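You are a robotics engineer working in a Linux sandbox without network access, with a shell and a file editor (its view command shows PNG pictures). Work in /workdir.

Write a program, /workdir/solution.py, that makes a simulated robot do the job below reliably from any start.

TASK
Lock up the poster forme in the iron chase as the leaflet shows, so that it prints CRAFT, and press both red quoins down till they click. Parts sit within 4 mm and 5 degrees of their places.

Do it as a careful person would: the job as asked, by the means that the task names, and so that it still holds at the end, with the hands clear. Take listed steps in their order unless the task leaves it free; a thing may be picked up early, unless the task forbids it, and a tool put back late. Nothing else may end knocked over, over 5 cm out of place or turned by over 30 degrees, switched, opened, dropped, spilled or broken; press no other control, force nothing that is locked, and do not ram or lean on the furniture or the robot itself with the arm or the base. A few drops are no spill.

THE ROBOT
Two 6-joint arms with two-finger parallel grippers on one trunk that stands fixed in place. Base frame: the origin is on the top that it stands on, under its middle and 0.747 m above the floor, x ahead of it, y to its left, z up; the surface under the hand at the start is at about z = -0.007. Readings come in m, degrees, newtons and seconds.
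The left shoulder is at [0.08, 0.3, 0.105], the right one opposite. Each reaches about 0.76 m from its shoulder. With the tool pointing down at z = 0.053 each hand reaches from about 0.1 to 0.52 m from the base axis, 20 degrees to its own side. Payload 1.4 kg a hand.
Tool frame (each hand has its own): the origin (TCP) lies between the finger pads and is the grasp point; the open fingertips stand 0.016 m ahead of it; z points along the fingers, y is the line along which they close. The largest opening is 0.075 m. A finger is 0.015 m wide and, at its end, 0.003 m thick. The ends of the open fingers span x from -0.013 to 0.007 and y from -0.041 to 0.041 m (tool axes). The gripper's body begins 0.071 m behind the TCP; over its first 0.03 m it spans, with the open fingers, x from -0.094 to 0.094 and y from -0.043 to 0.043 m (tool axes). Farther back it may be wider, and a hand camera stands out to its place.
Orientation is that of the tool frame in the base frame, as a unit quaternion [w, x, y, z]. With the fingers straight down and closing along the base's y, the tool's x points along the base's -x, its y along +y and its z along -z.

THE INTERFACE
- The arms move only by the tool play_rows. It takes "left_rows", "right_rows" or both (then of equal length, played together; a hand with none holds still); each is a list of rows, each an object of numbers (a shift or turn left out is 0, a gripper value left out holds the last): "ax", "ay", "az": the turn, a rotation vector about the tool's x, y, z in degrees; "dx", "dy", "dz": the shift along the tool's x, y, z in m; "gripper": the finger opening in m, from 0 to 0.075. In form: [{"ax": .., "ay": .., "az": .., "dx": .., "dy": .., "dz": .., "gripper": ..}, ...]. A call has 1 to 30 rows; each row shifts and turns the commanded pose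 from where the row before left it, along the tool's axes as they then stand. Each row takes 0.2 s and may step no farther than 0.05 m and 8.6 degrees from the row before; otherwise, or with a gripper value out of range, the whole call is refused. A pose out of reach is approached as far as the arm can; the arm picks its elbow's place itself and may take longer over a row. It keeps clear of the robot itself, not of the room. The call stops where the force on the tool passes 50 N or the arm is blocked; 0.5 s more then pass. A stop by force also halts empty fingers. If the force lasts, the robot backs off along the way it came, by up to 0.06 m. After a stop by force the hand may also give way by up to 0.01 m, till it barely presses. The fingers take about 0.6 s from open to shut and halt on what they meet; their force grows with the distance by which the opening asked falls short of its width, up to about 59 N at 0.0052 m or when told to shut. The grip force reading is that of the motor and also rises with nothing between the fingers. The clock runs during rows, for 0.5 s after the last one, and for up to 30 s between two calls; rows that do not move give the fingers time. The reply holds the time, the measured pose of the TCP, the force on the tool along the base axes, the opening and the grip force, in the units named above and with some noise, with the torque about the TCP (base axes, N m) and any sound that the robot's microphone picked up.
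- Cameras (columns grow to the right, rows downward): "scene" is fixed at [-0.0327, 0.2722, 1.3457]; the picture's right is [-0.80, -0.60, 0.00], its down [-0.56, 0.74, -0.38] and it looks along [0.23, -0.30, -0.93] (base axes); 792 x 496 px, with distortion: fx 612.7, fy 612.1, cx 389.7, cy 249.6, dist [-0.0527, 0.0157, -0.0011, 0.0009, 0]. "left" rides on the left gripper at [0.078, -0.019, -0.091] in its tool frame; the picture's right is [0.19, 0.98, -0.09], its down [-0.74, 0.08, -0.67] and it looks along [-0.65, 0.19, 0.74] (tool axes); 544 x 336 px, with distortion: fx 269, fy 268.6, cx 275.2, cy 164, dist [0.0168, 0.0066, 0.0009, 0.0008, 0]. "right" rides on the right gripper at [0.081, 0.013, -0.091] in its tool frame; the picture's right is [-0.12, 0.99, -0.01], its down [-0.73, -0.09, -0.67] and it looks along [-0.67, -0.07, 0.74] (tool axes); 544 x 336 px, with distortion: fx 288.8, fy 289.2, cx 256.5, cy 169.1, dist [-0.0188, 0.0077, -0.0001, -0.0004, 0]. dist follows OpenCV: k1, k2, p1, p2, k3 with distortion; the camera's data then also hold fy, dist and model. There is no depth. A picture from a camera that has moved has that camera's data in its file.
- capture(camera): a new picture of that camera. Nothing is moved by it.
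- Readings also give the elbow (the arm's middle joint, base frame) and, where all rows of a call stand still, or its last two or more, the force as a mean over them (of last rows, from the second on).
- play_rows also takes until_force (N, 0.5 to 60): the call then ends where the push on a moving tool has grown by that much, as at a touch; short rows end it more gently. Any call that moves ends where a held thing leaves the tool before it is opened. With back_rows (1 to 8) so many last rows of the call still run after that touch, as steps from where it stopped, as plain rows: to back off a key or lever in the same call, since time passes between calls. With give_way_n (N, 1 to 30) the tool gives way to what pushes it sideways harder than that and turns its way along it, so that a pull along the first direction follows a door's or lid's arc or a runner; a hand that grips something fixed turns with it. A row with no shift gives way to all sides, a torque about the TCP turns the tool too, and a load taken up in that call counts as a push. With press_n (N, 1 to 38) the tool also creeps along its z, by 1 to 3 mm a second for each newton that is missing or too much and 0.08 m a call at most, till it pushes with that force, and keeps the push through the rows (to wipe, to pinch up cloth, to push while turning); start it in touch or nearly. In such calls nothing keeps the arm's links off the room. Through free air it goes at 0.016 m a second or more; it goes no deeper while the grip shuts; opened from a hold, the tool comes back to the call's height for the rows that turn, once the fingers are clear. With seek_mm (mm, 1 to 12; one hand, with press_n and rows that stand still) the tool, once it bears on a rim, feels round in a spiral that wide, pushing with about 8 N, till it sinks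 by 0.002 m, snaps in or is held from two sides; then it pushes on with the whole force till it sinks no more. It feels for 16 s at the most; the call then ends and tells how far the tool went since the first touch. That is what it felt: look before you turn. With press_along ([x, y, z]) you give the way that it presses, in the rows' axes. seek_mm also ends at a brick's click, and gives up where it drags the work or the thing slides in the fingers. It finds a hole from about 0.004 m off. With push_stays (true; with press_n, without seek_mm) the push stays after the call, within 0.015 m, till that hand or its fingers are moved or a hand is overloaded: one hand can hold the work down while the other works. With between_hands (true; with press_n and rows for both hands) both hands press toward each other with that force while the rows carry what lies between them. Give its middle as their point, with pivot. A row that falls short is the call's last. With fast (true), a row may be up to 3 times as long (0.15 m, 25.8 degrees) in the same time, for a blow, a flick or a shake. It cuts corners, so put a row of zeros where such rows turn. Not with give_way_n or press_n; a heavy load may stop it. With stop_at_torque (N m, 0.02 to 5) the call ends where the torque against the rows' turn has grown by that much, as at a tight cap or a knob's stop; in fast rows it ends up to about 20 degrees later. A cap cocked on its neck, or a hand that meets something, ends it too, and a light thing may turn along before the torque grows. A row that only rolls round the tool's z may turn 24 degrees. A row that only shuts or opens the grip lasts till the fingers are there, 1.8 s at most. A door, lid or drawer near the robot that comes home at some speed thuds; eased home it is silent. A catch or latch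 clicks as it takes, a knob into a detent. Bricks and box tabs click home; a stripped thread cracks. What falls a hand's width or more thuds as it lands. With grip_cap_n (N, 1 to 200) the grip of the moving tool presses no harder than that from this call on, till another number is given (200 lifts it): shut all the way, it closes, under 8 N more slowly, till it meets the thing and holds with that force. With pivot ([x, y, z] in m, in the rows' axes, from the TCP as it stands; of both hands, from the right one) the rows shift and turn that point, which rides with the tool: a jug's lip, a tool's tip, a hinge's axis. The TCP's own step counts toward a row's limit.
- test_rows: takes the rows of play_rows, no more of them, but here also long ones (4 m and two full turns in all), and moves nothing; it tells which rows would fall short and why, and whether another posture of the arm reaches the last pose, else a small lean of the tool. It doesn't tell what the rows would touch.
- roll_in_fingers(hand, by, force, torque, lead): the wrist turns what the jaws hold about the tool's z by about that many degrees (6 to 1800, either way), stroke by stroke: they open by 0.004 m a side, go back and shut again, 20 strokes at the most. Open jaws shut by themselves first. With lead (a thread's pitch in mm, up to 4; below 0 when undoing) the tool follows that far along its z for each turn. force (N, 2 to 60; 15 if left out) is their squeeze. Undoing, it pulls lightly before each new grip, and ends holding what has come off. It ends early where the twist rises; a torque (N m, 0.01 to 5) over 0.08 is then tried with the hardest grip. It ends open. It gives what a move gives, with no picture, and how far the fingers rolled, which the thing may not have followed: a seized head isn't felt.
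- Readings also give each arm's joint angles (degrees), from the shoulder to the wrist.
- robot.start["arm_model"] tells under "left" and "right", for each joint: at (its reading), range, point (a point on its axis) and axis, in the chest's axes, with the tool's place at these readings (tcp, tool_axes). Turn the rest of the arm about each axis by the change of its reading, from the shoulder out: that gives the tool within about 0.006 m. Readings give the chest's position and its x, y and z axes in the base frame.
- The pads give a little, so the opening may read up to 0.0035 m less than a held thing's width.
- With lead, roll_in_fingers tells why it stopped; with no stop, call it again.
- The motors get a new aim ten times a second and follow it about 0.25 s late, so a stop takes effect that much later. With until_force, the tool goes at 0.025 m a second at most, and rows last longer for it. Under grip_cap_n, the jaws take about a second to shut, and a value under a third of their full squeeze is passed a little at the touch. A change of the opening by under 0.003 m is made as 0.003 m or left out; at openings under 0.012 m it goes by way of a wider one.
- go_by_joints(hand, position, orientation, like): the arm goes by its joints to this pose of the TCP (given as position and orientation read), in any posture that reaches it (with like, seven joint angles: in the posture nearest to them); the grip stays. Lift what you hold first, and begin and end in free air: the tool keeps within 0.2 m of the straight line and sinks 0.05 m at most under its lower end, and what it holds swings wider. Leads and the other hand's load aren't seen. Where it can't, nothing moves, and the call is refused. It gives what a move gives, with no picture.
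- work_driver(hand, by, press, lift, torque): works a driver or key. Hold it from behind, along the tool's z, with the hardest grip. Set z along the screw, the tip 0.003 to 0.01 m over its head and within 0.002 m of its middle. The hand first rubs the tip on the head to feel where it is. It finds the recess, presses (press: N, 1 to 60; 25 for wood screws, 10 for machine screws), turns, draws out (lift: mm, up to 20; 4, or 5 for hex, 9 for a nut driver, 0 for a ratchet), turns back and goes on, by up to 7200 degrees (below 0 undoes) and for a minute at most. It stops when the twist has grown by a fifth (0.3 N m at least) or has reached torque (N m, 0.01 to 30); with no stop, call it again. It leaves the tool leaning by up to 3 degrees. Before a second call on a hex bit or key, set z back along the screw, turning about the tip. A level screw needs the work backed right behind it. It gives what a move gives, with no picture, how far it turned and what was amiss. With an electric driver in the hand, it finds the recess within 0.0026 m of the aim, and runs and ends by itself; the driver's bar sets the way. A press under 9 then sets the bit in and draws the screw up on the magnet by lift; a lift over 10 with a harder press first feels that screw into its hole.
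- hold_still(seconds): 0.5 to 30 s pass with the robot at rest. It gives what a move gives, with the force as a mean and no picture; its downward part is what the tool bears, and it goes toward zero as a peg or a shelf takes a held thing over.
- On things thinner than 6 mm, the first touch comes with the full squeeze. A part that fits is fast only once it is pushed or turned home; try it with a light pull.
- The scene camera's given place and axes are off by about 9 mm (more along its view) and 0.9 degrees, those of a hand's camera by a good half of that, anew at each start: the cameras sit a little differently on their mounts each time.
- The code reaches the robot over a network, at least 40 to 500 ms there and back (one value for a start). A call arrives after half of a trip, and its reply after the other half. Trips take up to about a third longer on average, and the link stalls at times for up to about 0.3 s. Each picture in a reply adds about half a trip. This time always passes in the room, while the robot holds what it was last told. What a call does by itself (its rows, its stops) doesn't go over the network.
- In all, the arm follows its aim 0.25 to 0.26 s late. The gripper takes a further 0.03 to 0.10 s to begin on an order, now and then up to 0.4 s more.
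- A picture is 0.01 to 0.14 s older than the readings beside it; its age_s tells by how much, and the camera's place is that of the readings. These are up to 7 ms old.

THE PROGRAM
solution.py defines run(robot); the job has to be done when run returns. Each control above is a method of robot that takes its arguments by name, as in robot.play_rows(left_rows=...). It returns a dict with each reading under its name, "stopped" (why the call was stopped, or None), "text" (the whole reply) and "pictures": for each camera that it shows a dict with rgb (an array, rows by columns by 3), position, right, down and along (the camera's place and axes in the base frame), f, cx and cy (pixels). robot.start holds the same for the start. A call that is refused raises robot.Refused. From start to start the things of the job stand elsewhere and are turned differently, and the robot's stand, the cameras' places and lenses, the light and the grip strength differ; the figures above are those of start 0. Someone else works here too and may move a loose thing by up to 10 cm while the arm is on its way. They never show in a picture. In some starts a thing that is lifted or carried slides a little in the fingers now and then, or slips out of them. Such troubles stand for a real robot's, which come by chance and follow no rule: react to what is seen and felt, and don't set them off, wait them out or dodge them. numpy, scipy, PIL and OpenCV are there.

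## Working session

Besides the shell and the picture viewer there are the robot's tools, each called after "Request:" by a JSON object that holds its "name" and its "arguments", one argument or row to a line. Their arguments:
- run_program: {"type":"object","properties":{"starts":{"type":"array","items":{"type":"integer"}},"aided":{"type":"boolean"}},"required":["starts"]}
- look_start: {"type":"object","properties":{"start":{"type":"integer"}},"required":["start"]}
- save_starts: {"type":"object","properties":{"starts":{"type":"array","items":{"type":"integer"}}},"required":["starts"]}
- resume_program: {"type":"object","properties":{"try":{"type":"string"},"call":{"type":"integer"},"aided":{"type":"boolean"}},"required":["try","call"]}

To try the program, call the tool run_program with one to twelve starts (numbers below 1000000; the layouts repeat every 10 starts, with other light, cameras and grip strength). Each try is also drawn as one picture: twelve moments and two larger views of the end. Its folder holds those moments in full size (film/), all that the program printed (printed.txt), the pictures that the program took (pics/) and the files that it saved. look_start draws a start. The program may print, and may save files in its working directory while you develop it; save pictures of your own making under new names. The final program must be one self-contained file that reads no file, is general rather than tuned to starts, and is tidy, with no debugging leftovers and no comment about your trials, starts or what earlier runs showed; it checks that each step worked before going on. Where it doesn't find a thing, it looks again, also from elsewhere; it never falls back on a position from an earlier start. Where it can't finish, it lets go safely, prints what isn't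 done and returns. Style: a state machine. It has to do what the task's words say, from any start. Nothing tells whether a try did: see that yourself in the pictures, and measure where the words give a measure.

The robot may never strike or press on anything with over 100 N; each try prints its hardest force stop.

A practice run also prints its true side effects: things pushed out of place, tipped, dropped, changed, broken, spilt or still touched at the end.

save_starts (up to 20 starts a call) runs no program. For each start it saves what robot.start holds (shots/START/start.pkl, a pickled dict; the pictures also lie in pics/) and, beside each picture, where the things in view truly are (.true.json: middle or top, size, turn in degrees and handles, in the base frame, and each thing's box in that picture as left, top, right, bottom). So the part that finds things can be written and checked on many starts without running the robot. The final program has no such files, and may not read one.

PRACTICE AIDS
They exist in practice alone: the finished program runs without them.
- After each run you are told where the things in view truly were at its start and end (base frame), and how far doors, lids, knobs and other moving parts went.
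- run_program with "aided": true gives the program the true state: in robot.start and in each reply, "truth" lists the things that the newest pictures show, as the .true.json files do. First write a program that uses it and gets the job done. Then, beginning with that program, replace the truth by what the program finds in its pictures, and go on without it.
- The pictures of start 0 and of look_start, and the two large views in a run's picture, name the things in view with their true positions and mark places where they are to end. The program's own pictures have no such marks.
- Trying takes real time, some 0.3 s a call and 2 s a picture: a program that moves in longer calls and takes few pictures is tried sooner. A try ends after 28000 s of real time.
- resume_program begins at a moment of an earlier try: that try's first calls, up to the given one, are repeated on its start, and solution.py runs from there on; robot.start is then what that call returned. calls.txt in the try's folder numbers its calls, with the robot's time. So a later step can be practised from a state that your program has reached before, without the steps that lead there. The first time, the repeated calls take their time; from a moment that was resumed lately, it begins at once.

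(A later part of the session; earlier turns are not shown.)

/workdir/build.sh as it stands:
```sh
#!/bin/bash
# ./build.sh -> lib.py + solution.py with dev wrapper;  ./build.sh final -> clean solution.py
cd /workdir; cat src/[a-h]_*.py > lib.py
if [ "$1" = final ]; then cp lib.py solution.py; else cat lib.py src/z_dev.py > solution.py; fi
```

```bash
cd /workdir && ./build.sh && wc -l src/*.py && cat src/f_arm.py
```

```text
   166 src/a_geo.py
   131 src/b_shapes.py
   316 src/c_vision.py
   492 src/d_world.py
    22 src/dev.py
   220 src/e_plan.py
   156 src/f_arm.py
   420 src/g_job.py
    88 src/kin.py
    93 src/z_dev.py
  2104 total


# ---------------------------------------------------------------------- arms

class Setback(Exception):
    """A step did not go as planned."""


class Arm:
    """One arm, moved to true poses over the table in spite of its errors and its friction."""

    def __init__(self, robot, hand, world, planner):
        self.robot, self.hand, self.world, self.planner = robot, hand, world, planner
        self.joints, self.sway = joint_reading(robot.start, hand), np.zeros(6)
        self.lag = np.outer((-1, 1), np.radians([.25, .5, .55, .33, .33, .33]))
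        self.clicks, self.goal = 0, np.eye(4)
        self.absorb(robot.start)
        self.anchor()

    @property
    def pose(self):
        return self.world.tool(self.hand, self.joints, self.sway)

    @property
    def load(self):
        return next(iter(self.world.on(self.hand)), None)

    def absorb(self, reply):
        joints = inverse(self.hand, tool_reading(reply, self.hand))
        self.sway = np.clip(self.sway + (joints - self.joints) / (0.3 * DEG), -1, 1)
        self.joints, self.opening, self.force = joints, reply[self.hand + '_opening'], reply[self.hand + '_wrist_force']
        self.clicks += any(sound in reply.get('heard', '') for sound in ('click', 'snap'))

    def anchor(self):
        """Commands the pose that the arm is in, which ends any push and makes the command known again."""
        self.command = forward(self.hand, self.joints)
        x, y, z, w = Rotation.from_matrix(self.command[:3, :3]).as_quat().tolist()
        with contextlib.suppress(self.robot.Refused):
            self.absorb(self.robot.go_by_joints(hand=self.hand, position=self.command[:3, 3].tolist(), orientation=[w, x, y, z],
                                                like=np.insert(np.degrees(self.joints), 2, 0).tolist()))

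    def timed(self, postures, pace):
        """The commanded pose after each row on a way through these joint angles, easing in and out."""
        knots = np.vstack([inverse(self.hand, self.command), postures])
        poses = forward(self.hand, knots)
        steps = np.array([step_of(T) for T in inv(poses[:-1]) @ poses[1:]])
        lengths = np.max([np.linalg.norm(steps[:, 3:], axis=1) / pace, np.linalg.norm(steps[:, :3], axis=1) / (6 * DEG),
                          np.abs(np.diff(knots, axis=0)).max(1) / (6 * DEG)], 0)
        marks = np.r_[0, np.cumsum(lengths + 1e-6)]
        count = int(np.ceil(marks[-1])) + (2 if marks[-1] > 1 else 0)
        speeds = np.minimum(np.minimum(np.arange(1, count + 1) * 0.5, np.arange(count, 0, -1) ** 2 * 0.13), 1)
        times = np.cumsum(speeds) / speeds.sum() * marks[-1]
        return forward(self.hand, np.array([np.interp(times, marks, column) for column in knots.T]).T)

    def rows(self, poses, opening=None):
        steps = [step_of(inv(a) @ b) / np.repeat([DEG, 1], 3) for a, b in zip([self.command, *poses], poses)]
        rows = [dict(zip(('ax', 'ay', 'az', 'dx', 'dy', 'dz'), step.tolist())) for step in steps]
        if opening is not None and not self.load:
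            rows[0]['gripper'] = float(min(opening, 0.075))
        return rows

    def play(self, rows, **options):
        """Plays the rows, and tells whether the arm was let follow them to the end."""
        reply = self.robot.play_rows(**{self.hand + '_rows': rows}, **options)
        self.absorb(reply)
        followed = not (reply['stopped'] or options or 'out of reach' in reply['text'])
        if not followed:
            self.anchor()
        if reply['stopped'] and not options:
            raise Setback(f"the {self.hand} arm stopped: {reply['stopped']}")
        return followed

    def drive(self, postures, pace=0.035, opening=None):
        before, poses = self.joints, self.timed(postures, pace)
        for k in range(0, len(poses), 29):
            if not self.play(self.rows(poses[k:k + 29], opening) + [{}]):
                return
            self.command = poses[:k + 29][-1]
        trail = postures[-1] - self.joints
        if np.abs(trail).max() > 2 * DEG:
            self.anchor()
        elif np.linalg.norm(self.force) < 3:
            sure = (np.abs(self.joints - before) > 0.15 * DEG) & (np.abs(self.sway) > 0.5)
            side = (self.sway > 0).astype(int)[sure]
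            self.lag[side, sure] += 0.25 * np.clip(trail[sure] - self.lag[side, sure], -0.4 * DEG, 0.4 * DEG)

    def readings_for(self, poses):
        """The joint readings along a way through these true poses, and each joint's sense of motion."""
        true = inverse(self.hand, inv(self.world.stand(self.hand)) @ np.array([self.pose, *poses]))
        sway = np.array(list(itertools.accumulate(np.diff(true, axis=0) / (0.15 * DEG),
                                                  lambda a, b: np.clip(a + b, -1, 1), initial=self.sway)))
        return (true - self.world.joint_error(self.hand, true, sway))[1:], sway[1:]

    def commands_for(self, poses):
        joints, sway = self.readings_for(poses)
        return joints + self.lag.mean(0) + sway * np.diff(self.lag, axis=0) / 2

    def allows(self, way, then, opening):
        poses = self.timed(self.commands_for(way), 0.04)
        poses = [*poses[np.unique(np.linspace(0, len(poses) - 1, 30 - len(then)).round().astype(int))],
                 *forward(self.hand, self.commands_for(then))]
        return 'short' not in self.robot.test_rows(**{self.hand + '_rows': self.rows(poses, opening)})['text']

    def way_to(self, goal, opening, then=()):
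        """A clear way to the goal, from which the arm can go on through `then`; None if there is none."""
        ways = self.planner.paths(self.hand, self.pose, goal, max(opening or 0, self.opening), self.load)
        return next((way for way in itertools.islice(ways, 3 if then else 7) if self.allows(way, [goal, *then], opening)), None)

    def travel(self, goal, opening=None):
        self.goal, way = goal, self.way_to(goal, opening)
        if way is None:
            raise Setback(f'the {self.hand} arm has no clear way')
        self.drive(self.commands_for(way), 0.025 if self.load else 0.035, opening)
        if self.miss(goal) > 20 * MM:
            raise Setback(f'the {self.hand} arm did not get there')

    def miss(self, goal):
        step = step_of(inv(goal) @ self.pose)
        return np.hypot(np.linalg.norm(step[3:]), 0.06 * np.linalg.norm(step[:3]))

    def slide(self, goal, pace=0.01, within=np.inf):
        """Goes straight to the goal, then corrects until the tool is `within` reach of it."""
        start, self.goal = self.pose, goal
        step = step_of(inv(start) @ goal)
        self.drive(self.commands_for([start @ motion(step * t) for t in (0.05, 0.3, 0.6, 1)]), pace)
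        for _ in range(5):
            if self.miss(goal) < within or np.linalg.norm(self.force) > 5:
                break
            aim = inverse(self.hand, self.command)
            fresh, error = self.commands_for([goal])[0], self.readings_for([goal])[0][0] - self.joints
            self.drive([np.where(error * (aim - self.joints) > 0, aim + error, fresh)], 0.002)
        if self.miss(goal) > within + 4 * MM:
            self.anchor()
            raise Setback(f'the {self.hand} hand is held up')

    def lift(self, height=HOVER):
        self.slide(shift(z=height) @ self.pose, 0.012)

    def grip(self, opening):
        self.play([{'gripper': float(min(opening, 0.075))}, {}, {}])

    def look(self):
        data = self.robot.capture(camera=self.hand)['pictures'][self.hand]
        joints = inverse(self.hand, camera_reading(data) @ inv(self.world.given_mount[self.hand]))
        view = View(self.hand, joints, self.sway, self.opening, Picture(data, self.world.gains[self.hand]))
        self.world.attend(view)
        return view

    def sweep(self, postures):
        """Takes a picture in each of these high postures, and parks."""
        views = []
        for posture in postures:
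            self.drive([posture], opening=0)
            views.append(self.look())
        self.drive([PARK])
        return views
```

```bash
cd /workdir && sed -n 1,420p src/g_job.py
```

```text
# ------------------------------------------------------------------- the job

Place = namedtuple('Place', 'name kind u v yaw')
Loss = namedtuple('Loss', 'kind spot looks')
# The forme in the leaflet's order: millimetres from the middle of the chase, v toward its head.
# Type prints mirrored, so CRAFT is set from right to left.
FORME = [Place('head strip', 'long strip', -19.1, 57.5, 0),
         *(Place('letter ' + k, k, u, 23.5, 0) for k, u in zip('TFARC', (-85.4, -56.9, -24, 12.3, 45.2))),
         Place('arrow', 'arrow', -19.1, -14.6, 0),
         Place('foot strip', 'long strip', -19.1, -35.8, 0), Place('side strip', 'short strip', 70.2, 10.9, 90),
         Place('side quoin', 'short quoin', 89.7, 10.4, 90), Place('foot quoin', 'long quoin', -18.7, -55.5, 0)]
QUOINS = FORME[-2:]
SWEEP = np.radians([[-100, -25, 92, 74, 62, 105], [-72, -5, 74, 74, 62, 105], [-45, -25, 92, 74, 62, 105],
                    [-20, -5, 74, 74, 62, 105], [5, -25, 92, 74, 62, 105], [25, -5, 74, 74, 62, 105],
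                    [42, -25, 100, 74, 70, 105], [70, 0, 70, 74, 120, -105], [40, -35, 105, 74, 112, -105],
                    [-5, -5, 76, 74, 118, -105], [-45, -35, 105, 74, 112, -105]])
State = enum.Enum('State', 'WAKE SURVEY CHOOSE SEARCH PICK RELAY SET SNUG PRESS CHECK RECOVER UNLOAD LEAVE DONE')
# How often a state may be entered for one place of the forme.
PATIENCE = {State.SURVEY: 4, State.CHOOSE: 40, State.SEARCH: 12, State.PICK: 10, State.PRESS: 4, State.CHECK: 4, State.RECOVER: 12}


class Job:
    """The state machine. Each state is the method of its name, which returns the next state."""

    def __init__(self, robot):
        self.robot, self.world = robot, World(robot.start)
        self.planner = Planner(self.world)
        self.arms = {hand: Arm(robot, hand, self.world, self.planner) for hand in SIDE}
        self.arm = self.place = self.part = self.grasp = self.spot = self.end = self.lost = None
        self.tries, self.clicked, self.confirmed = Counter(), set(), set()

    def run(self):
        state = State.WAKE
        after_setback = {State.WAKE: State.SURVEY, State.SURVEY: State.SURVEY, State.UNLOAD: State.LEAVE, State.LEAVE: State.DONE}
        while state != State.DONE:
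            try:
                state = getattr(self, state.name.lower())()
            except (Setback, self.robot.Refused) as trouble:
                print(f'{state.name}: {trouble}')
                state = after_setback.get(state, State.RECOVER)
            self.tries[state, self.place] += 1
            if self.tries[state, self.place] > PATIENCE.get(state, np.inf):
                state = State.UNLOAD

    # What is where

    @property
    def chase(self):
        return self.world.all('chase')[0]

    @property
    def load(self):
        return self.arm and self.arm.load

    def seat(self, place):
        return frame(rz(place.yaw * DEG), np.array([place.u * MM, place.v * MM, FLOOR]) * self.world.scale)

    def offset(self, body, place):
        """How far a part in the chase is from a place: (shift, turn)."""
        turn = wrap(yaw_of(body.pose) - place.yaw * DEG, np.pi if place.kind in PLAIN else 2 * np.pi)
        return body.pose[:3, 3] - self.seat(place)[:3, 3], turn

    def occupant(self, place):
        for body in self.world.all(place.kind):
            if isinstance(body.parent, Body):
                away, turn = self.offset(body, place)
                if np.linalg.norm(away) < 16 * MM and abs(turn) < 15 * DEG:
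                    return body
        return None

    def slack(self, place):
        """How far the part at this place has yet to be pushed, and which way: (distance, heading)."""
        away, turn = self.offset(self.occupant(place), place)
        headings = np.radians([place.yaw, place.yaw + 180] if place in QUOINS else [180, 90])
        distance, heading = max((-away @ rz(heading)[:, 0], heading) for heading in headings)
        return max(distance, abs(turn) * 0.04), heading

    def loose_place(self):
        """The outermost place whose part is not up to its neighbours. Inner parts are given more leeway."""
        filled = list(itertools.takewhile(self.occupant, FORME))
        for place in reversed(filled):
            leeway = (1.2 if place is filled[-1] and place not in QUOINS else 2.5) + 0.5 * self.tries[State.SNUG, place]
            locked = place in self.clicked or self.clicked and place not in QUOINS
            if not locked and self.slack(place)[0] > leeway * MM and self.tries[State.SNUG, place] < 7:
                return place
        return None

    def berth(self, seat, hold, beside, ahead):
        """The tool pose that sets a part down near its seat, with these gaps beside the fingers and across them."""
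        across = np.abs((seat @ hold)[:2, 1]).round()
        u, v = across * beside + (1 - across) * ahead
        return self.chase.pose @ (shift(z=3.5 * MM) if self.place in QUOINS else shift(u, -v)) @ seat @ hold

    # Moving and looking

    def park(self):
        if self.arm:
            self.arm.travel(self.world.tool(self.arm.hand, PARK, 0))
            self.arm = None

    def use(self, hand):
        if self.arm is not self.arms[hand]:
            self.park()
        self.arm = self.arms[hand]
        return self.arm

    def reaches(self, grasp, pose):
        around = [shift(x * MM, y * MM, -2 * MM) @ pose for x, y in oblong(7, 7)]
        return self.use(grasp.hand).way_to(shift(z=HOVER) @ pose, grasp.gape, around) is not None

    def first_in_reach(self, options, aim, ignore=()):
        rated = [option for option in self.planner.rated(options, aim, ignore) if not self.load or option.hand == self.arm.hand]
        for option in sorted(varied(rated, 2), key=lambda option: option.cost + 0.7 * (self.arms[option.hand] is not self.arm))[:14]:
            if self.reaches(option, aim(option)):
                return option
        raise Setback('neither hand reaches there')

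    def overlook(self, spot):
        """Takes a picture of the spot from well above it, each time from a new side."""
        lookout = self.first_in_reach(self.planner.lookouts(spot, 0.5 * bool(self.load)), lambda option: option.hold)
        self.use(lookout.hand).travel(lookout.hold, 0)
        self.planner.failures.append((lookout.hand, lookout.hold))
        return self.arm.look()

    def observe(self, subject, view=None):
        """Measures the part in hand, the subject and what else a picture shows well."""
        world, view = self.world, view or self.arm.look()
        world.doubt(subject, 1.5 * MM, 1.5 * MM / subject.shape.size.max())
        if self.load:
            world.doubt(self.load, 0.5 * MM, 0.01)
        matches = {body: world.measure(view, body, 12 * MM) for body in dict.fromkeys([self.load or subject, subject])}
        if not matches[subject] and subject is not self.load:
            self.lose(subject)
        for body in world.things:
            if body not in matches and body.kind not in SPARE_LETTERS and world.expect(view, body)[0].pose[2, 3] < 0.35:
                matches[body] = world.measure(view, body, 6 * MM * (body.parent is not None))
        return matches

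    def lose(self, body):
        self.lost = Loss(body.kind, (self.arm.pose if body.parent in SIDE else self.world.place_of(body))[:3, 3] * (1, 1, 0), 0)
        if body.kind != 'chase':
            self.world.things.remove(body)
        raise Setback(f'the {body.kind} is not where it was')

    def let_go(self, parent):
        arm, part = self.arm, self.load
        pose = (inv(parent.pose) if parent else np.eye(4)) @ arm.pose @ part.pose
        self.world.put(part, parent, flat(pose, FLOOR * self.world.scale if parent else 0), 2 * MM, 0.03)
        arm.grip(self.grasp.width + RELEASE)
        arm.lift()

    def see_settled(self, part):
        """Checks by sight that a part that has just been moved lies flat in the chase."""
        if not self.observe(self.chase).get(part) and not self.observe(self.chase, self.overlook(self.chase.pose[:3, 3])).get(part):
            self.lose(part)

    # States

    def wake(self):
        """Draws both hands back and up, and finds how their cameras sit."""
        for hand, arm in self.arms.items():
            near = frame(DOWN, SHOULDER[hand] + (0.24, 0, 0.04))
            arm.drive([np.minimum(inverse(hand, near), np.radians([180, 180, 180, 75, 180, 180])), PARK * (0, 1, 1, 1, 1, 1), SWEEP[4]])
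            views = []
            for opening in (0.075, 0.05, 0.025, 0):
                arm.grip(opening)
                views.append(arm.look())
            self.world.fit_hand(views)
            arm.drive([PARK])
        return State.SURVEY

    def survey(self):
        """Sweeps both cameras over the table and the chase, a little differently each time, and maps it."""
        self.park()
        world, count = self.world, sum(n for (state, _), n in self.tries.items() if state == State.SURVEY)
        postures = SWEEP + np.radians([(7, 0, -9)[count % 3], 0, 0, 0, 0, 0])
        views = [view for arm in self.arms.values() for view in arm.sweep(postures)]
        if not follow_chase(world, views):
            raise Setback('the chase is not in sight')
        for hand, arm in self.arms.items():
            views += arm.sweep([self.planner.vantage(hand, self.chase.pose[:3, 3], 0.48 * (-1) ** count)])
        if not map_table(world, views):
            raise Setback('only one hand has found the chase')
        self.planner.set_obstacles(carve(world, views))
        return State.CHOOSE

    def choose(self):
        """Goes through the leaflet and takes up the first thing that is not done."""
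        if self.load:
            return self.plan_delivery()
        for state, self.place in [(State.SNUG, self.loose_place()),
                                  (State.PICK, next((place for place in FORME if not self.occupant(place)), None)),
                                  (State.PRESS, next((place for place in QUOINS if place not in self.clicked), None))]:
            if self.place:
                return self.plan_fetch() if state == State.PICK else state
        return State.CHECK

    def routes(self, part, start, firsts, direct=True):
        """Ways to bring a part to its place, if need be by way of a spot on the table: (grasp, part, spot, end)."""
        planner, routes, aims = self.planner, [], []
        for turn in (0, np.pi)[:1 + (part.kind in PLAIN)]:
            def aim(grasp, seat=self.seat(self.place) @ frame(rz(turn))):
                return shift(z=2 * MM) @ self.berth(seat, grasp.hold, 8 * MM, 3 * MM)
            routes += [(grasp, part, None, aim(grasp)) for grasp in varied(planner.rated(firsts, aim, [part])) if direct]
            aims.append(aim)
        if min((route[0].cost for route in routes), default=np.inf) > min((g.cost for g in firsts), default=np.inf) + 4:
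            seconds = varied([grasp for aim in aims for grasp in planner.rated(planner.grasps(part), aim, [part])])
            relays = planner.relays(part, start, varied(firsts), seconds, self.chase.pose) if seconds else ()
            routes += [(grasp._replace(cost=grasp.cost + 2), part, spot, spot @ grasp.hold) for grasp, spot in relays]
        return sorted(routes, key=lambda route: route[0].cost)

    def plan_fetch(self):
        """Chooses a part for the place, first of all one that lies astray in the chase, and a route for it."""
        world, taken, routes = self.world, [self.occupant(place) for place in FORME], []
        parts = [body for body in world.all(self.place.kind) if body not in taken]
        if not parts:
            return State.SURVEY
        for part in [body for body in parts if not gap_to(world, self.chase, world.place_of(body)[:3, 3])] or parts:
            start = world.place_of(part)
            routes += self.routes(part, start, self.planner.rated(self.planner.grasps(part), lambda g: start @ g.approach, [part], True))
        for self.grasp, self.part, self.spot, self.end in sorted(routes, key=lambda route: route[0].cost)[:25]:
            if self.reaches(self.grasp, world.place_of(self.part) @ self.grasp.approach) and self.reaches(self.grasp, self.end):
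                return State.PICK
        raise Setback(f'no way to fetch the {self.place.name}')

    def plan_delivery(self):
        """Finds a way on for the part in hand. If it would not go in twice, it is laid down to be taken anew."""
        held = self.grasp._replace(hold=inv(self.load.pose), cost=0)
        for self.grasp, self.part, self.spot, self.end in self.routes(self.load, self.arm.pose, [held], self.tries[State.SET, self.place] < 3):
            if self.reaches(self.grasp, self.end):
                return State.SET if self.spot is None else State.RELAY
            self.planner.failures.append((self.arm.hand, self.end))
        raise Setback(f'no way on with the {self.place.name}')

    def search(self):
        """Looks for a lost thing from three sides round where it was, and then all over the table."""
        world, (kind, spot, looks) = self.world, self.lost
        self.lost = Loss(kind, spot, looks + 1) if looks < 2 else None
        view, count = self.overlook(spot), len(world.all(kind))
        world.doubt(self.chase, 2 * MM, 0.01)
        chase_seen = world.measure(view, self.chase, 10 * MM) or follow_chase(world, [view])
        if kind != 'chase':
            for body in world.lying():
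                if body.kind not in SPARE_LETTERS and body is not self.chase:
                    world.measure(view, body, 10 * MM)
            discover(world, [view])
            if len(world.all(kind)) == count:
                find_fallen(world, view, kind, spot)
        if chase_seen if kind == 'chase' else len(world.all(kind)) > count:
            self.lost = None
            return State.CHOOSE
        return State.SEARCH if self.lost else State.CHOOSE if self.load else State.SURVEY

    def pick(self):
        """Closes in on the part, looking twice, grips it and lifts it."""
        world, part, grasp, arm = self.world, self.part, self.grasp, self.use(self.grasp.hand)
        arm.travel(shift(z=HOVER) @ world.place_of(part) @ grasp.approach, grasp.gape)
        view = arm.look()
        self.observe(part, view)
        if part.kind not in PLAIN and not reads_true(world, view, part):
            self.lose(part)
        arm.slide(shift(z=20 * MM) @ world.place_of(part) @ grasp.approach, within=3 * MM)
        self.observe(part)
        arm.slide(world.place_of(part) @ grasp.approach, 0.006, 1.5 * MM)
        pose = inv(arm.pose) @ world.place_of(part)
        arm.grip(0)
        if not -4.5 * MM < arm.opening - grasp.width < 2.5 * MM:
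            arm.grip(grasp.gape)
            raise Setback(f'the fingers did not close on the {part.kind}')
        world.put(part, arm.hand, squared(pose, part.shape.size[2] * world.scale), 1.5 * MM, 0.01)
        self.tries[State.SET, self.place] = self.tries[State.SNUG, self.place] = 0
        arm.lift()
        return State.SET if self.spot is None else State.RELAY

    def relay(self):
        """Lays the part on a free spot, from where it can be taken in another way."""
        arm = self.arm
        arm.travel(shift(z=HOVER) @ self.spot @ inv(self.part.pose))
        self.observe(self.part)
        arm.slide(shift(z=8 * MM) @ self.spot @ inv(self.part.pose), within=2 * MM)
        arm.slide(self.spot @ inv(self.part.pose), 0.004)
        self.let_go(None)
        self.observe(self.part)
        return State.CHOOSE

    def set(self):
        """Lowers the part into the chase with room all round, and slides it up to its neighbours."""
        arm, part, seat, heard = self.arm, self.part, self.seat(self.place), self.arm.clicks
        if (self.end @ part.pose)[:3, 0] @ (self.chase.pose @ seat)[:3, 0] < 0:
            seat = seat @ frame(rz(np.pi))

        def aim(height, beside=11 * MM, ahead=5 * MM):
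            return shift(z=height) @ self.berth(seat, inv(part.pose), beside, ahead)

        above = 17 * MM if self.place in QUOINS else TYPE_HIGH
        arm.travel(aim(HOVER))
        self.observe(self.chase)
        arm.slide(aim(above), within=2 * MM)
        if not self.observe(self.chase)[part]:
            self.world.doubt(part, 6 * MM, 0.2)
            raise Setback(f'the {part.kind} has shifted in the fingers')
        arm.slide(aim(above - 2 * MM), within=1 * MM)
        arm.slide(aim(2 * MM), 0.005, 2 * MM)
        if self.place not in QUOINS:
            self.observe(self.chase)
            arm.slide(aim(0.5 * MM, 7.5 * MM, 0), 0.003, 1 * MM)
        self.let_go(self.chase)
        if self.place in QUOINS:
            part.pose = shift(z=1 * MM) @ part.pose
            self.clicked.update([self.place] * (arm.clicks > heard))
        self.see_settled(part)
        return State.CHOOSE

    def snug(self):
        """Pushes the part up to its place with shut fingers, low down where there is room for them."""
        world, part, heading = self.world, self.occupant(self.place), frame(rz(self.slack(self.place)[1]))
        length, _, height = np.abs(inv(heading) @ self.seat(self.place))[:3, :3] @ part.shape.size * world.scale
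        now, due = (apply(inv(heading), pose[:3, 3]) for pose in (part.pose, self.seat(self.place)))
        options, beyond = [], 1.5 * MM * (self.place not in QUOINS)
        for behind, level, cost in [(4.5 * MM, 6 * MM, 0), (2 * MM, 8 * MM, 0), (4.5 * MM, (height + 12 * MM) / 2 - MM, 3)]:
            start, end = (heading @ shift(x - length / 2, now[1], due[2] + level) for x in (now[0] - behind, due[0] + beyond))
            options += self.planner.pokes(start, end, height - level + 2 * MM, cost)
        poke = self.first_in_reach(options, lambda option: self.chase.pose @ option.approach)
        if poke.cost > 25:
            raise Setback(f'no room to push the {self.place.name}')
        arm = self.use(poke.hand)
        arm.travel(shift(z=30 * MM) @ self.chase.pose @ poke.approach, 0)
        self.observe(self.chase)
        if self.slack(self.place)[0] < 1.2 * MM:
            return State.CHOOSE
        arm.slide(shift(z=20 * MM) @ self.chase.pose @ poke.approach, within=1.5 * MM)
        arm.slide(self.chase.pose @ poke.approach, 0.005, 1.5 * MM)
        for body in world.on(self.chase):
            world.doubt(body, 0.7 * MM, 0.01)
        world.put(part, self.chase, heading @ shift(due[0] - now[0]) @ inv(heading) @ part.pose, 2 * MM, 0.04)
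        arm.slide(self.chase.pose @ poke.hold, 0.003, 1.5 * MM)
        arm.slide(shift(*(self.chase.pose @ heading)[:3, :3] @ (-4 * MM, 0, 2 * MM)) @ arm.pose)
        arm.lift()
        self.see_settled(part)
        return State.CHOOSE

    def press(self):
        """Presses a quoin down with shut fingers, harder and harder, until it clicks."""
        quoin = self.occupant(self.place)
        top = flat(quoin.pose, (FLOOR + quoin.shape.size[2]) * self.world.scale) @ frame(rz(np.pi / 2))
        poke = self.first_in_reach(self.planner.pokes(shift(z=5 * MM) @ top, top, 0), lambda option: self.chase.pose @ option.approach)
        arm = self.use(poke.hand)
        arm.travel(shift(z=25 * MM) @ self.chase.pose @ poke.approach, 0)
        self.observe(self.chase)
        if self.loose_place():
            return State.CHOOSE
        heard = arm.clicks
        arm.slide(self.chase.pose @ poke.approach, 0.005, 1 * MM)
        for force, count in ((8, 8), (16, 8), (26, 8), (38, 12), (38, 30)):
            if arm.clicks == heard:
                arm.play([{}] * count, press_n=force, press_along=(-arm.pose[2, :3]).tolist())
        self.clicked.update([self.place] * (arm.clicks > heard))
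        arm.lift()
        if self.place not in self.clicked:
            raise Setback(f'the {self.place.name} did not click')
        self.world.put(quoin, self.chase, flat(quoin.pose, FLOOR * self.world.scale), 1.5 * MM, 0.02)
        return State.CHOOSE

    def check(self):
        """Looks at the forme from above, until every part has been seen in its place."""
        matches = self.observe(self.chase, self.overlook(self.chase.pose[:3, 3]))
        for place in FORME:
            part = self.occupant(place)
            if matches.get(part):
                away, turn = self.offset(part, place)
                self.confirmed.update([place] * bool(np.linalg.norm(away) < 4 * MM and abs(turn) < 5 * DEG))
        return State.LEAVE if len(self.confirmed) == len(FORME) else State.CHECK

    def recover(self):
        """Brings the hand clear after a setback, and notes not to do it the same way again."""
        arm = self.arm
        if arm:
            if not self.lost:
                self.planner.failures.append((arm.hand, arm.goal))
            if arm.load and arm.opening < self.grasp.width - 5 * MM:
                self.lose(arm.load)
            if arm.pose[2, 3] < 0.06:
                arm.lift()
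        return State.SEARCH if self.lost else State.CHOOSE

    def unload(self):
        """Sets down what is still in hand, where the job can't be finished."""
        arm = self.arm
        if self.load:
            down = dict(zip(('dx', 'dy', 'dz'), (-arm.pose[2, :3] * arm.pose[2, 3] / 30).tolist()))
            arm.play([down] * 30, until_force=6)
            self.let_go(None)
        return State.LEAVE

    def leave(self):
        undone = [f'the {place.name} is not ' + ('checked' if self.occupant(place) else 'set') for place in FORME if place not in self.confirmed]
        undone += [f'the {place.name} has not clicked' for place in QUOINS if place not in self.clicked]
        print('Not done: ' + ', '.join(undone) if undone else 'The forme is locked up.')
        self.park()
        return State.DONE


def squared(pose, height):
    """The pose in tool axes that a part takes when the pads close on it: centred, and turned to face them."""
    pose = pose @ frame(rz(wrap(np.arctan2(pose[1, 1], pose[1, 0]), np.pi / 2)))
    return shift(y=-apply(pose, (0, 0, height - 5 * MM))[1]) @ pose


def varied(grasps, count=3):
    """The best few grasps for each hand and each way round."""
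    groups = {}
    for grasp in sorted(grasps, key=lambda g: g.cost):
        groups.setdefault((grasp.hand, *grasp.hold[:3, 1].round()), []).append(grasp)
    return [grasp for group in groups.values() for grasp in group[:count]]


def run(robot):
    Job(robot).run()
```

```bash
cd /workdir && cat src/a_geo.py src/b_shapes.py | cut -c1-220
```

```text
"""Locks up the poster forme: sets CRAFT in the chase and presses both quoins home.

The hand cameras measure everything. Shape models are matched to their pictures, and
a Kalman filter turns the matches into the places of the things and the errors of the
arms. Lengths are in metres, angles in radians, and the table top is z = 0.
"""
import contextlib
import enum
import functools
import itertools
from collections import Counter, namedtuple

import cv2
import numpy as np
from scipy import ndimage
from scipy.optimize import linprog
from scipy.spatial.transform import Rotation

MM = 0.001
DEG = np.pi / 180


# ------------------------------------------------------------------ geometry

def rotation(axis, angle):
    """A rotation matrix about the x, y or z axis (0, 1, 2). Like most of this section it takes arrays too."""
    i, j = (axis + 1) % 3, (axis + 2) % 3
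    R = np.zeros(np.shape(angle) + (3, 3))
    R[..., axis, axis] = 1
    R[..., i, i] = R[..., j, j] = np.cos(angle)
    R[..., j, i] = np.sin(angle)
    R[..., i, j] = -R[..., j, i]
    return R


rx, ry, rz = (functools.partial(rotation, axis) for axis in range(3))


def frame(R=np.eye(3), p=(0, 0, 0)):
    T = np.zeros(np.broadcast_shapes(R.shape[:-2], np.shape(p)[:-1]) + (4, 4))
    T[..., :3, :3], T[..., :3, 3], T[..., 3, 3] = R, p, 1
    return T


def shift(x=0.0, y=0.0, z=0.0):
    return frame(p=(x, y, z))


def inv(T):
    return np.linalg.inv(T)


def apply(T, points):
    return np.asarray(points) @ T[:3, :3].T + T[:3, 3]


def motion(step):
    """The transform for a step given as (rotation vector, translation)."""
    return frame(cv2.Rodrigues(np.array(step[:3], float))[0], step[3:6])


def step_of(T):
    R = T[:3, :3]
    axis = np.array([R[2, 1] - R[1, 2], R[0, 2] - R[2, 0], R[1, 0] - R[0, 1]]) / 2
    sine, cosine = np.linalg.norm(axis), (np.trace(R) - 1) / 2
    if cosine < -0.9:
        turn = Rotation.from_matrix(R).as_rotvec()
    else:
        turn = axis * (np.arctan2(sine, cosine) / sine if sine > 1e-12 else 1)
    return np.concatenate([turn, T[:3, 3]])


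def adjoint(T):
    """Turns a step in the frame T into the same step in the frame that T is given in."""
    A = np.zeros((6, 6))
    A[:3, :3] = A[3:, 3:] = T[:3, :3]
    A[3:, :3] = np.cross(T[:3, 3], T[:3, :3].T).T
    return A


def yaw_of(T):
    return np.arctan2(T[1, 0], T[0, 0])


def tilt_of(T):
    return np.arccos(np.clip(T[2, 2], -1, 1))


def wrap(angle, period=2 * np.pi):
    return (angle + period / 2) % period - period / 2


def unit(v):
    return v / (np.linalg.norm(v, axis=-1, keepdims=True) + 1e-12)


# ---------------------------------------------------------------- kinematics

SIDE = {'left': 1, 'right': -1}
OTHER = {'left': 'right', 'right': 'left'}
SHOULDER = {hand: np.array([0.06, 0.3 * side, 0.1047]) for hand, side in SIDE.items()}
LIMITS = np.radians([[-148, 173], [-88, 118], [24, 175], [-88, 88], [2, 178], [-118, 118]])
DOWN = np.diag([-1.0, 1.0, -1.0])
WRIST_TO_TOOL = frame(DOWN, (-0.044, 0, -0.1663))
TOOL_TO_WRIST = inv(WRIST_TO_TOOL)
LINK_MASSES = np.array([1.47, 0.98, 0.47, 0.4, 0.7])
LINK_CENTRES = np.array([(0, 0, .132, 1), (.12, 0, .054, 1), (.03, 0, -.06, 1), (0, 0, 0, 1), (-.01, 0, -.075, 1)])


def links(hand, q):
    """The frames of the six links and of the tool."""
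    s, q = SIDE[hand], np.moveaxis(q, -1, 0)
    chain = [frame(rz(-s * q[0]), SHOULDER[hand]), frame(ry(q[1]), (0.02, 0, 0)),
             frame(ry(q[2] - np.pi / 2), (0, 0, 0.264)), frame(ry(q[3] - np.pi / 2), (0.245, 0, 0.06)),
             frame(rx(s * (q[4] - np.pi / 2)), (0, 0, -0.074)), frame(rz(s * q[5])), WRIST_TO_TOOL]
    return np.stack(list(itertools.accumulate(chain, np.matmul)), -3)


def forward(hand, q):
    return links(hand, q)[..., -1, :, :]


def inverse(hand, T):
    """The joint angles for a tool pose. Beyond the arm's length the elbow comes out straight."""
    s = SIDE[hand]
    wrist = T @ TOOL_TO_WRIST
    x, y, z = np.moveaxis(wrist[..., :3, 3] - SHOULDER[hand], -1, 0)
    heading = np.arctan2(y, x)
    M = rz(-heading) @ wrist[..., :3, :3]
    pitch, spin = np.arctan2(M[..., 0, 2], M[..., 2, 2]), np.arctan2(M[..., 1, 0], M[..., 1, 1])
    roll = -np.arcsin(np.clip(M[..., 1, 2], -1, 1))
    r, z = np.hypot(x, y) - 0.02 + 0.074 * np.sin(pitch), z + 0.074 * np.cos(pitch)
    upper, fore = 0.264, np.hypot(0.245, 0.06)
    bend = np.arccos(np.clip((r * r + z * z - upper ** 2 - fore ** 2) / (2 * upper * fore), -1, 1))
    shoulder = np.arctan2(r, z) - np.arctan2(fore * np.sin(bend), upper + fore * np.cos(bend))
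    elbow = bend + np.arctan2(0.06, 0.245)
    return np.stack([-s * heading, shoulder, elbow, pitch - shoulder - elbow + np.pi, s * roll + np.pi / 2, s * spin], -1)


def joint_axes(hand, L):
    s = SIDE[hand]
    return np.stack([sign * L[..., k, :3, axis] for k, (sign, axis) in
                     enumerate([(-s, 2), (1, 1), (1, 1), (1, 1), (s, 0), (s, 2)])], -2)


def gravity_torque(hand, q):
    L = links(hand, q)
    axes = joint_axes(hand, L)
    centres = (L[..., 1:6, :3, :] @ LINK_CENTRES[..., None])[..., 0]
    carried = LINK_MASSES * (np.arange(1, 6) >= np.arange(6)[:, None])
    moment = carried @ centres - carried.sum(1)[:, None] * L[..., :6, :3, 3]
    return 9.81 * (moment[..., 0] * axes[..., 1] - moment[..., 1] * axes[..., 0])


def tool_reading(reply, hand):
    w, x, y, z = reply[hand + '_orientation']
    return frame(Rotation.from_quat([x, y, z, w]).as_matrix(), reply[hand + '_position'])


def joint_reading(reply, hand):
    return np.radians(np.delete(reply[hand + '_joint angles'], 2))


def camera_reading(picture):
    axes = np.array([picture['right'], picture['down'], picture['along']]).T
    return frame(Rotation.from_matrix(axes).as_matrix(), picture['position'])


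# -------------------------------------------------------------------- shapes
# Outlines are in millimetres at nominal size; the common scale is measured in the run.

TABLE, WOOD, WOOD_SIDE, INK, RED, RED_SIDE, IRON, PLATE, YELLOW, BLACK = range(10)
SHADED = {WOOD: WOOD_SIDE, RED: RED_SIDE}
CUES = np.array([(0, 0, 0), (1, 0, .1), (.9, 0, -.5), (.1, 0, -.35), (0, 1, -.1), (0, 1, -.6),
                 (0, 0, -.3), (0, 0, .2), (1, 0, .1), (0, 0, -.5)], 'f4')
Face = namedtuple('Face', 'loops normal material')


class Shape:
    """A solid made of flat faces, with points along the edges that pictures are matched to."""

    def __init__(self, faces, edges=None, boxes=None):
        self.faces = [Face([np.array(loop) * MM for loop in f.loops], f.normal, f.material) for f in faces]
        keys = [(f.material, int(np.argmax(np.r_[f.normal, -f.normal]))) for f in faces]
        tints = sorted(set(keys))
        self.tint = [tints.index(key) for key in keys]
        self.materials = [material for material, _ in tints]
        loops = [np.array(loop) for f in faces for loop in f.loops]
        if edges is None:
            edges = sorted({tuple(sorted((tuple(a), tuple(b)))) for loop in loops for a, b in pairs(loop)})
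        points, tangents = [], []
        for a, b in np.array(edges, float):
            count = max(1, int(np.linalg.norm(b - a) / 1.5))
            points += [a + (b - a) * (k + 0.5) / count for k in range(count)]
            tangents += [unit(b - a)] * count
        self.points, self.tangents = np.array(points) * MM, np.array(tangents)
        low, high = np.vstack(loops).min(0) * MM, np.vstack(loops).max(0) * MM
        self.size = high - low
        self.corners = np.array(list(itertools.product(*zip(low, high))))
        self.boxes = np.array(boxes) * MM if boxes else [(low, high)]


def pairs(loop):
    return zip(loop, np.roll(loop, -1, axis=0))


def oblong(width, depth, x=0, y=0):
    return [(x + a * width / 2, y + b * depth / 2) for a, b in ((1, -1), (1, 1), (-1, 1), (-1, -1))]


def raised(loop, z):
    return np.array([(x, y, z) for x, y in loop], float)


def lid(loops, z, material, up=1):
    return [Face([raised(loop, z) for loop in loops], np.array([0.0, 0.0, up]), material)]


def walls(lower, z0, upper, z1, material):
    quads = [(a, b, d, c) for (a, b), (c, d) in zip(pairs(raised(lower, z0)), pairs(raised(upper, z1)))]
    return [Face([q], unit(np.cross(q[2] - q[0], q[3] - q[1])), SHADED.get(material, material)) for q in quads]


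def loft(sections, material):
    faces = lid([sections[0][0]], sections[0][1], material, -1) + lid([sections[-1][0]], sections[-1][1], material)
    return faces + [f for a, b in zip(sections, sections[1:]) for f in walls(*a, *b, material)]


def type_block(width, depth, *outlines):
    loops = [np.reshape(outline, (-1, 2)) for outline in outlines]
    body = loft([(oblong(width, depth), 0), (oblong(width, depth), 20.3)], WOOD)
    return Shape(body + lid(loops, 23.3, INK) + [f for loop in loops for f in walls(loop, 20.3, loop, 23.3, WOOD)])


def strip(length):
    return Shape(loft([(oblong(length, 17), 0), (oblong(length, 17), 16)], WOOD))


def quoin(length):
    return Shape(loft([(oblong(length, 15), 0), (oblong(length, 20), 11), (oblong(length, 20), 22)], RED))


def chase():
    outer, inner = oblong(236, 168), oblong(200, 132)[::-1]
    faces = lid([outer, inner], 16, IRON) + walls(outer, 0, outer, 16, IRON) + walls(inner, 4, inner, 16, IRON)
    for material, (x, y, z), size in MARKS:
        faces += lid([oblong(*size, x, y)], z, material)
    bars = [((-118, y, 0), (118, y + 18, 16)) for y in (-84, 66)] + [((x, -84, 0), (x + 18, 84, 16)) for x in (-118, 100)]
    return Shape(faces + lid([inner], 4, PLATE), boxes=bars + [((-100, -66, 0), (100, 66, 4))])


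@functools.lru_cache(64)
def gripper(opening):
    """The hand in tool axes. Only the fingers' outline toward the camera is matched."""
    cuts = [(-64, -62, 7.2, 23.6), (-56.3, -62, 6.9, 23.6), (-13.4, -31.7, 5.7, 6.8), (15.3, -7.7, 4.5, 2.6)]
    faces, edges = loft([(oblong(90, 86, -31), -75), (oblong(90, 86, -31), -64)], BLACK), []
    for side in (1, -1):
        pad = side * opening / 2
        faces += loft([(oblong(front - back, thick, (front + back) / 2, pad + side * thick / 2), z)
                       for z, back, front, thick in cuts], BLACK)
        line = [(front, pad + side * thick, z) for z, _, front, thick in cuts[1:]]
        line += [(4.5, pad, 15.3), (-7.7, pad, 15.3), (-31.7, pad, -13.4)][:3 if opening > 20 else 1]
        edges += zip(line, line[1:])
    return Shape(faces, edges)


MARKS = [(RED, (-77.5, 75.4, 16.2), (46, 12.8)), (YELLOW, (-18.7, -56, 4.2), (96, 16)),
         (YELLOW, (90.3, 10.4, 4.2), (16, 51.6))]
SHAPES = {
    'chase': chase(),
    'long strip': strip(161.7),
    'short strip': strip(110.2),
    'long quoin': quoin(100),
    'short quoin': quoin(56),
    'arrow': type_block(161.7, 25.4, [-77, 0, -51, -10.2, -53.5, -3.6, 46, -3.6, 55.5, -9.3, 77.5, -9.3, 69, 0,
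                                      77.5, 9.3, 55.5, 9.3, 46, 3.6, -53.5, 3.6, -51, 10.2]),
    'T': type_block(29.2, 50.8, [6.1, -23.8, 6.1, 14.2, 13, 14.2, 13, 23.8, -13, 23.8, -13, 14.2, -6.1, 14.2,
                                 -6.1, -23.8]),
    'F': type_block(27.6, 50.8, [12.2, -23.8, 12.2, 23.8, -12.2, 23.8, -12.2, 14.2, -.2, 14.2, -.2, 6.6, -11.4, 6.6,
                                 -11.4, -2.8, -.2, -2.8, -.2, -23.8]),
    'A': type_block(37.9, 50.8, [17.3, -23.8, 11.5, 23.8, -11.5, 23.8, -17.3, -23.8, -4.6, -23.8, -3.7, -16.2,
                                 3.7, -16.2, 4.6, -23.8], [2.6, -8.6, -2.6, -8.6, 0, 16]),
    'R': type_block(34.5, 50.8, [15.6, -23.8, 15.6, 23.8, -5, 23.8, -12.5, 20.8, -15.4, 13, -14.2, 6, -10.3, 2.7,
                                 -14, .3, -15.6, -6, -15.6, -23.8, -2.7, -23.8, -2.7, -1.3, 2.2, -1, 2.2, -23.8],
                    [2.2, 6, -3.3, 6.5, -3.3, 13.8, 2.2, 14.3]),
    'C': type_block(31, 50.8, [0, -24.3, 7, -23, 12, -18.8, 14, -11, 14, 11, 12, 18.8, 7, 23, 0, 24.3, -7, 23,
                               -12, 19, -14, 12, -14, 5, -2.7, 5, -2.6, 15, 2.6, 15, 2.6, -15, -2.6, -15, -2.7, -3.4,
                               -14, -3.4, -14, -11, -12, -18.8, -7, -23]),
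    'E': type_block(26.2, 50.8, [11.5, -23.8, 11.5, 23.8, -11, 23.8, -11, 14.2, .3, 14.2, .3, 5.2, -10.5, 5.2,
                                 -10.5, -4, .3, -4, .3, -14.2, -11.5, -14.2, -11.5, -23.8]),
    'K': type_block(36.2, 50.8, [16.5, -23.8, 16.5, 23.8, 3.8, 23.8, 3.8, 5, -1.8, 23.8, -14.8, 23.8, -7.8, 2.3,
                                 -16.5, -23.8, -3, -23.8, 3.7, -2.5, 3.7, -23.8]),
}
FLOOR, TYPE_HIGH = 4 * MM, 27.3 * MM
LETTERS = tuple('TFARCEK')
SPARE_LETTERS = ('E', 'K')
PLAIN = ('long strip', 'short strip', 'long quoin', 'short quoin')
```

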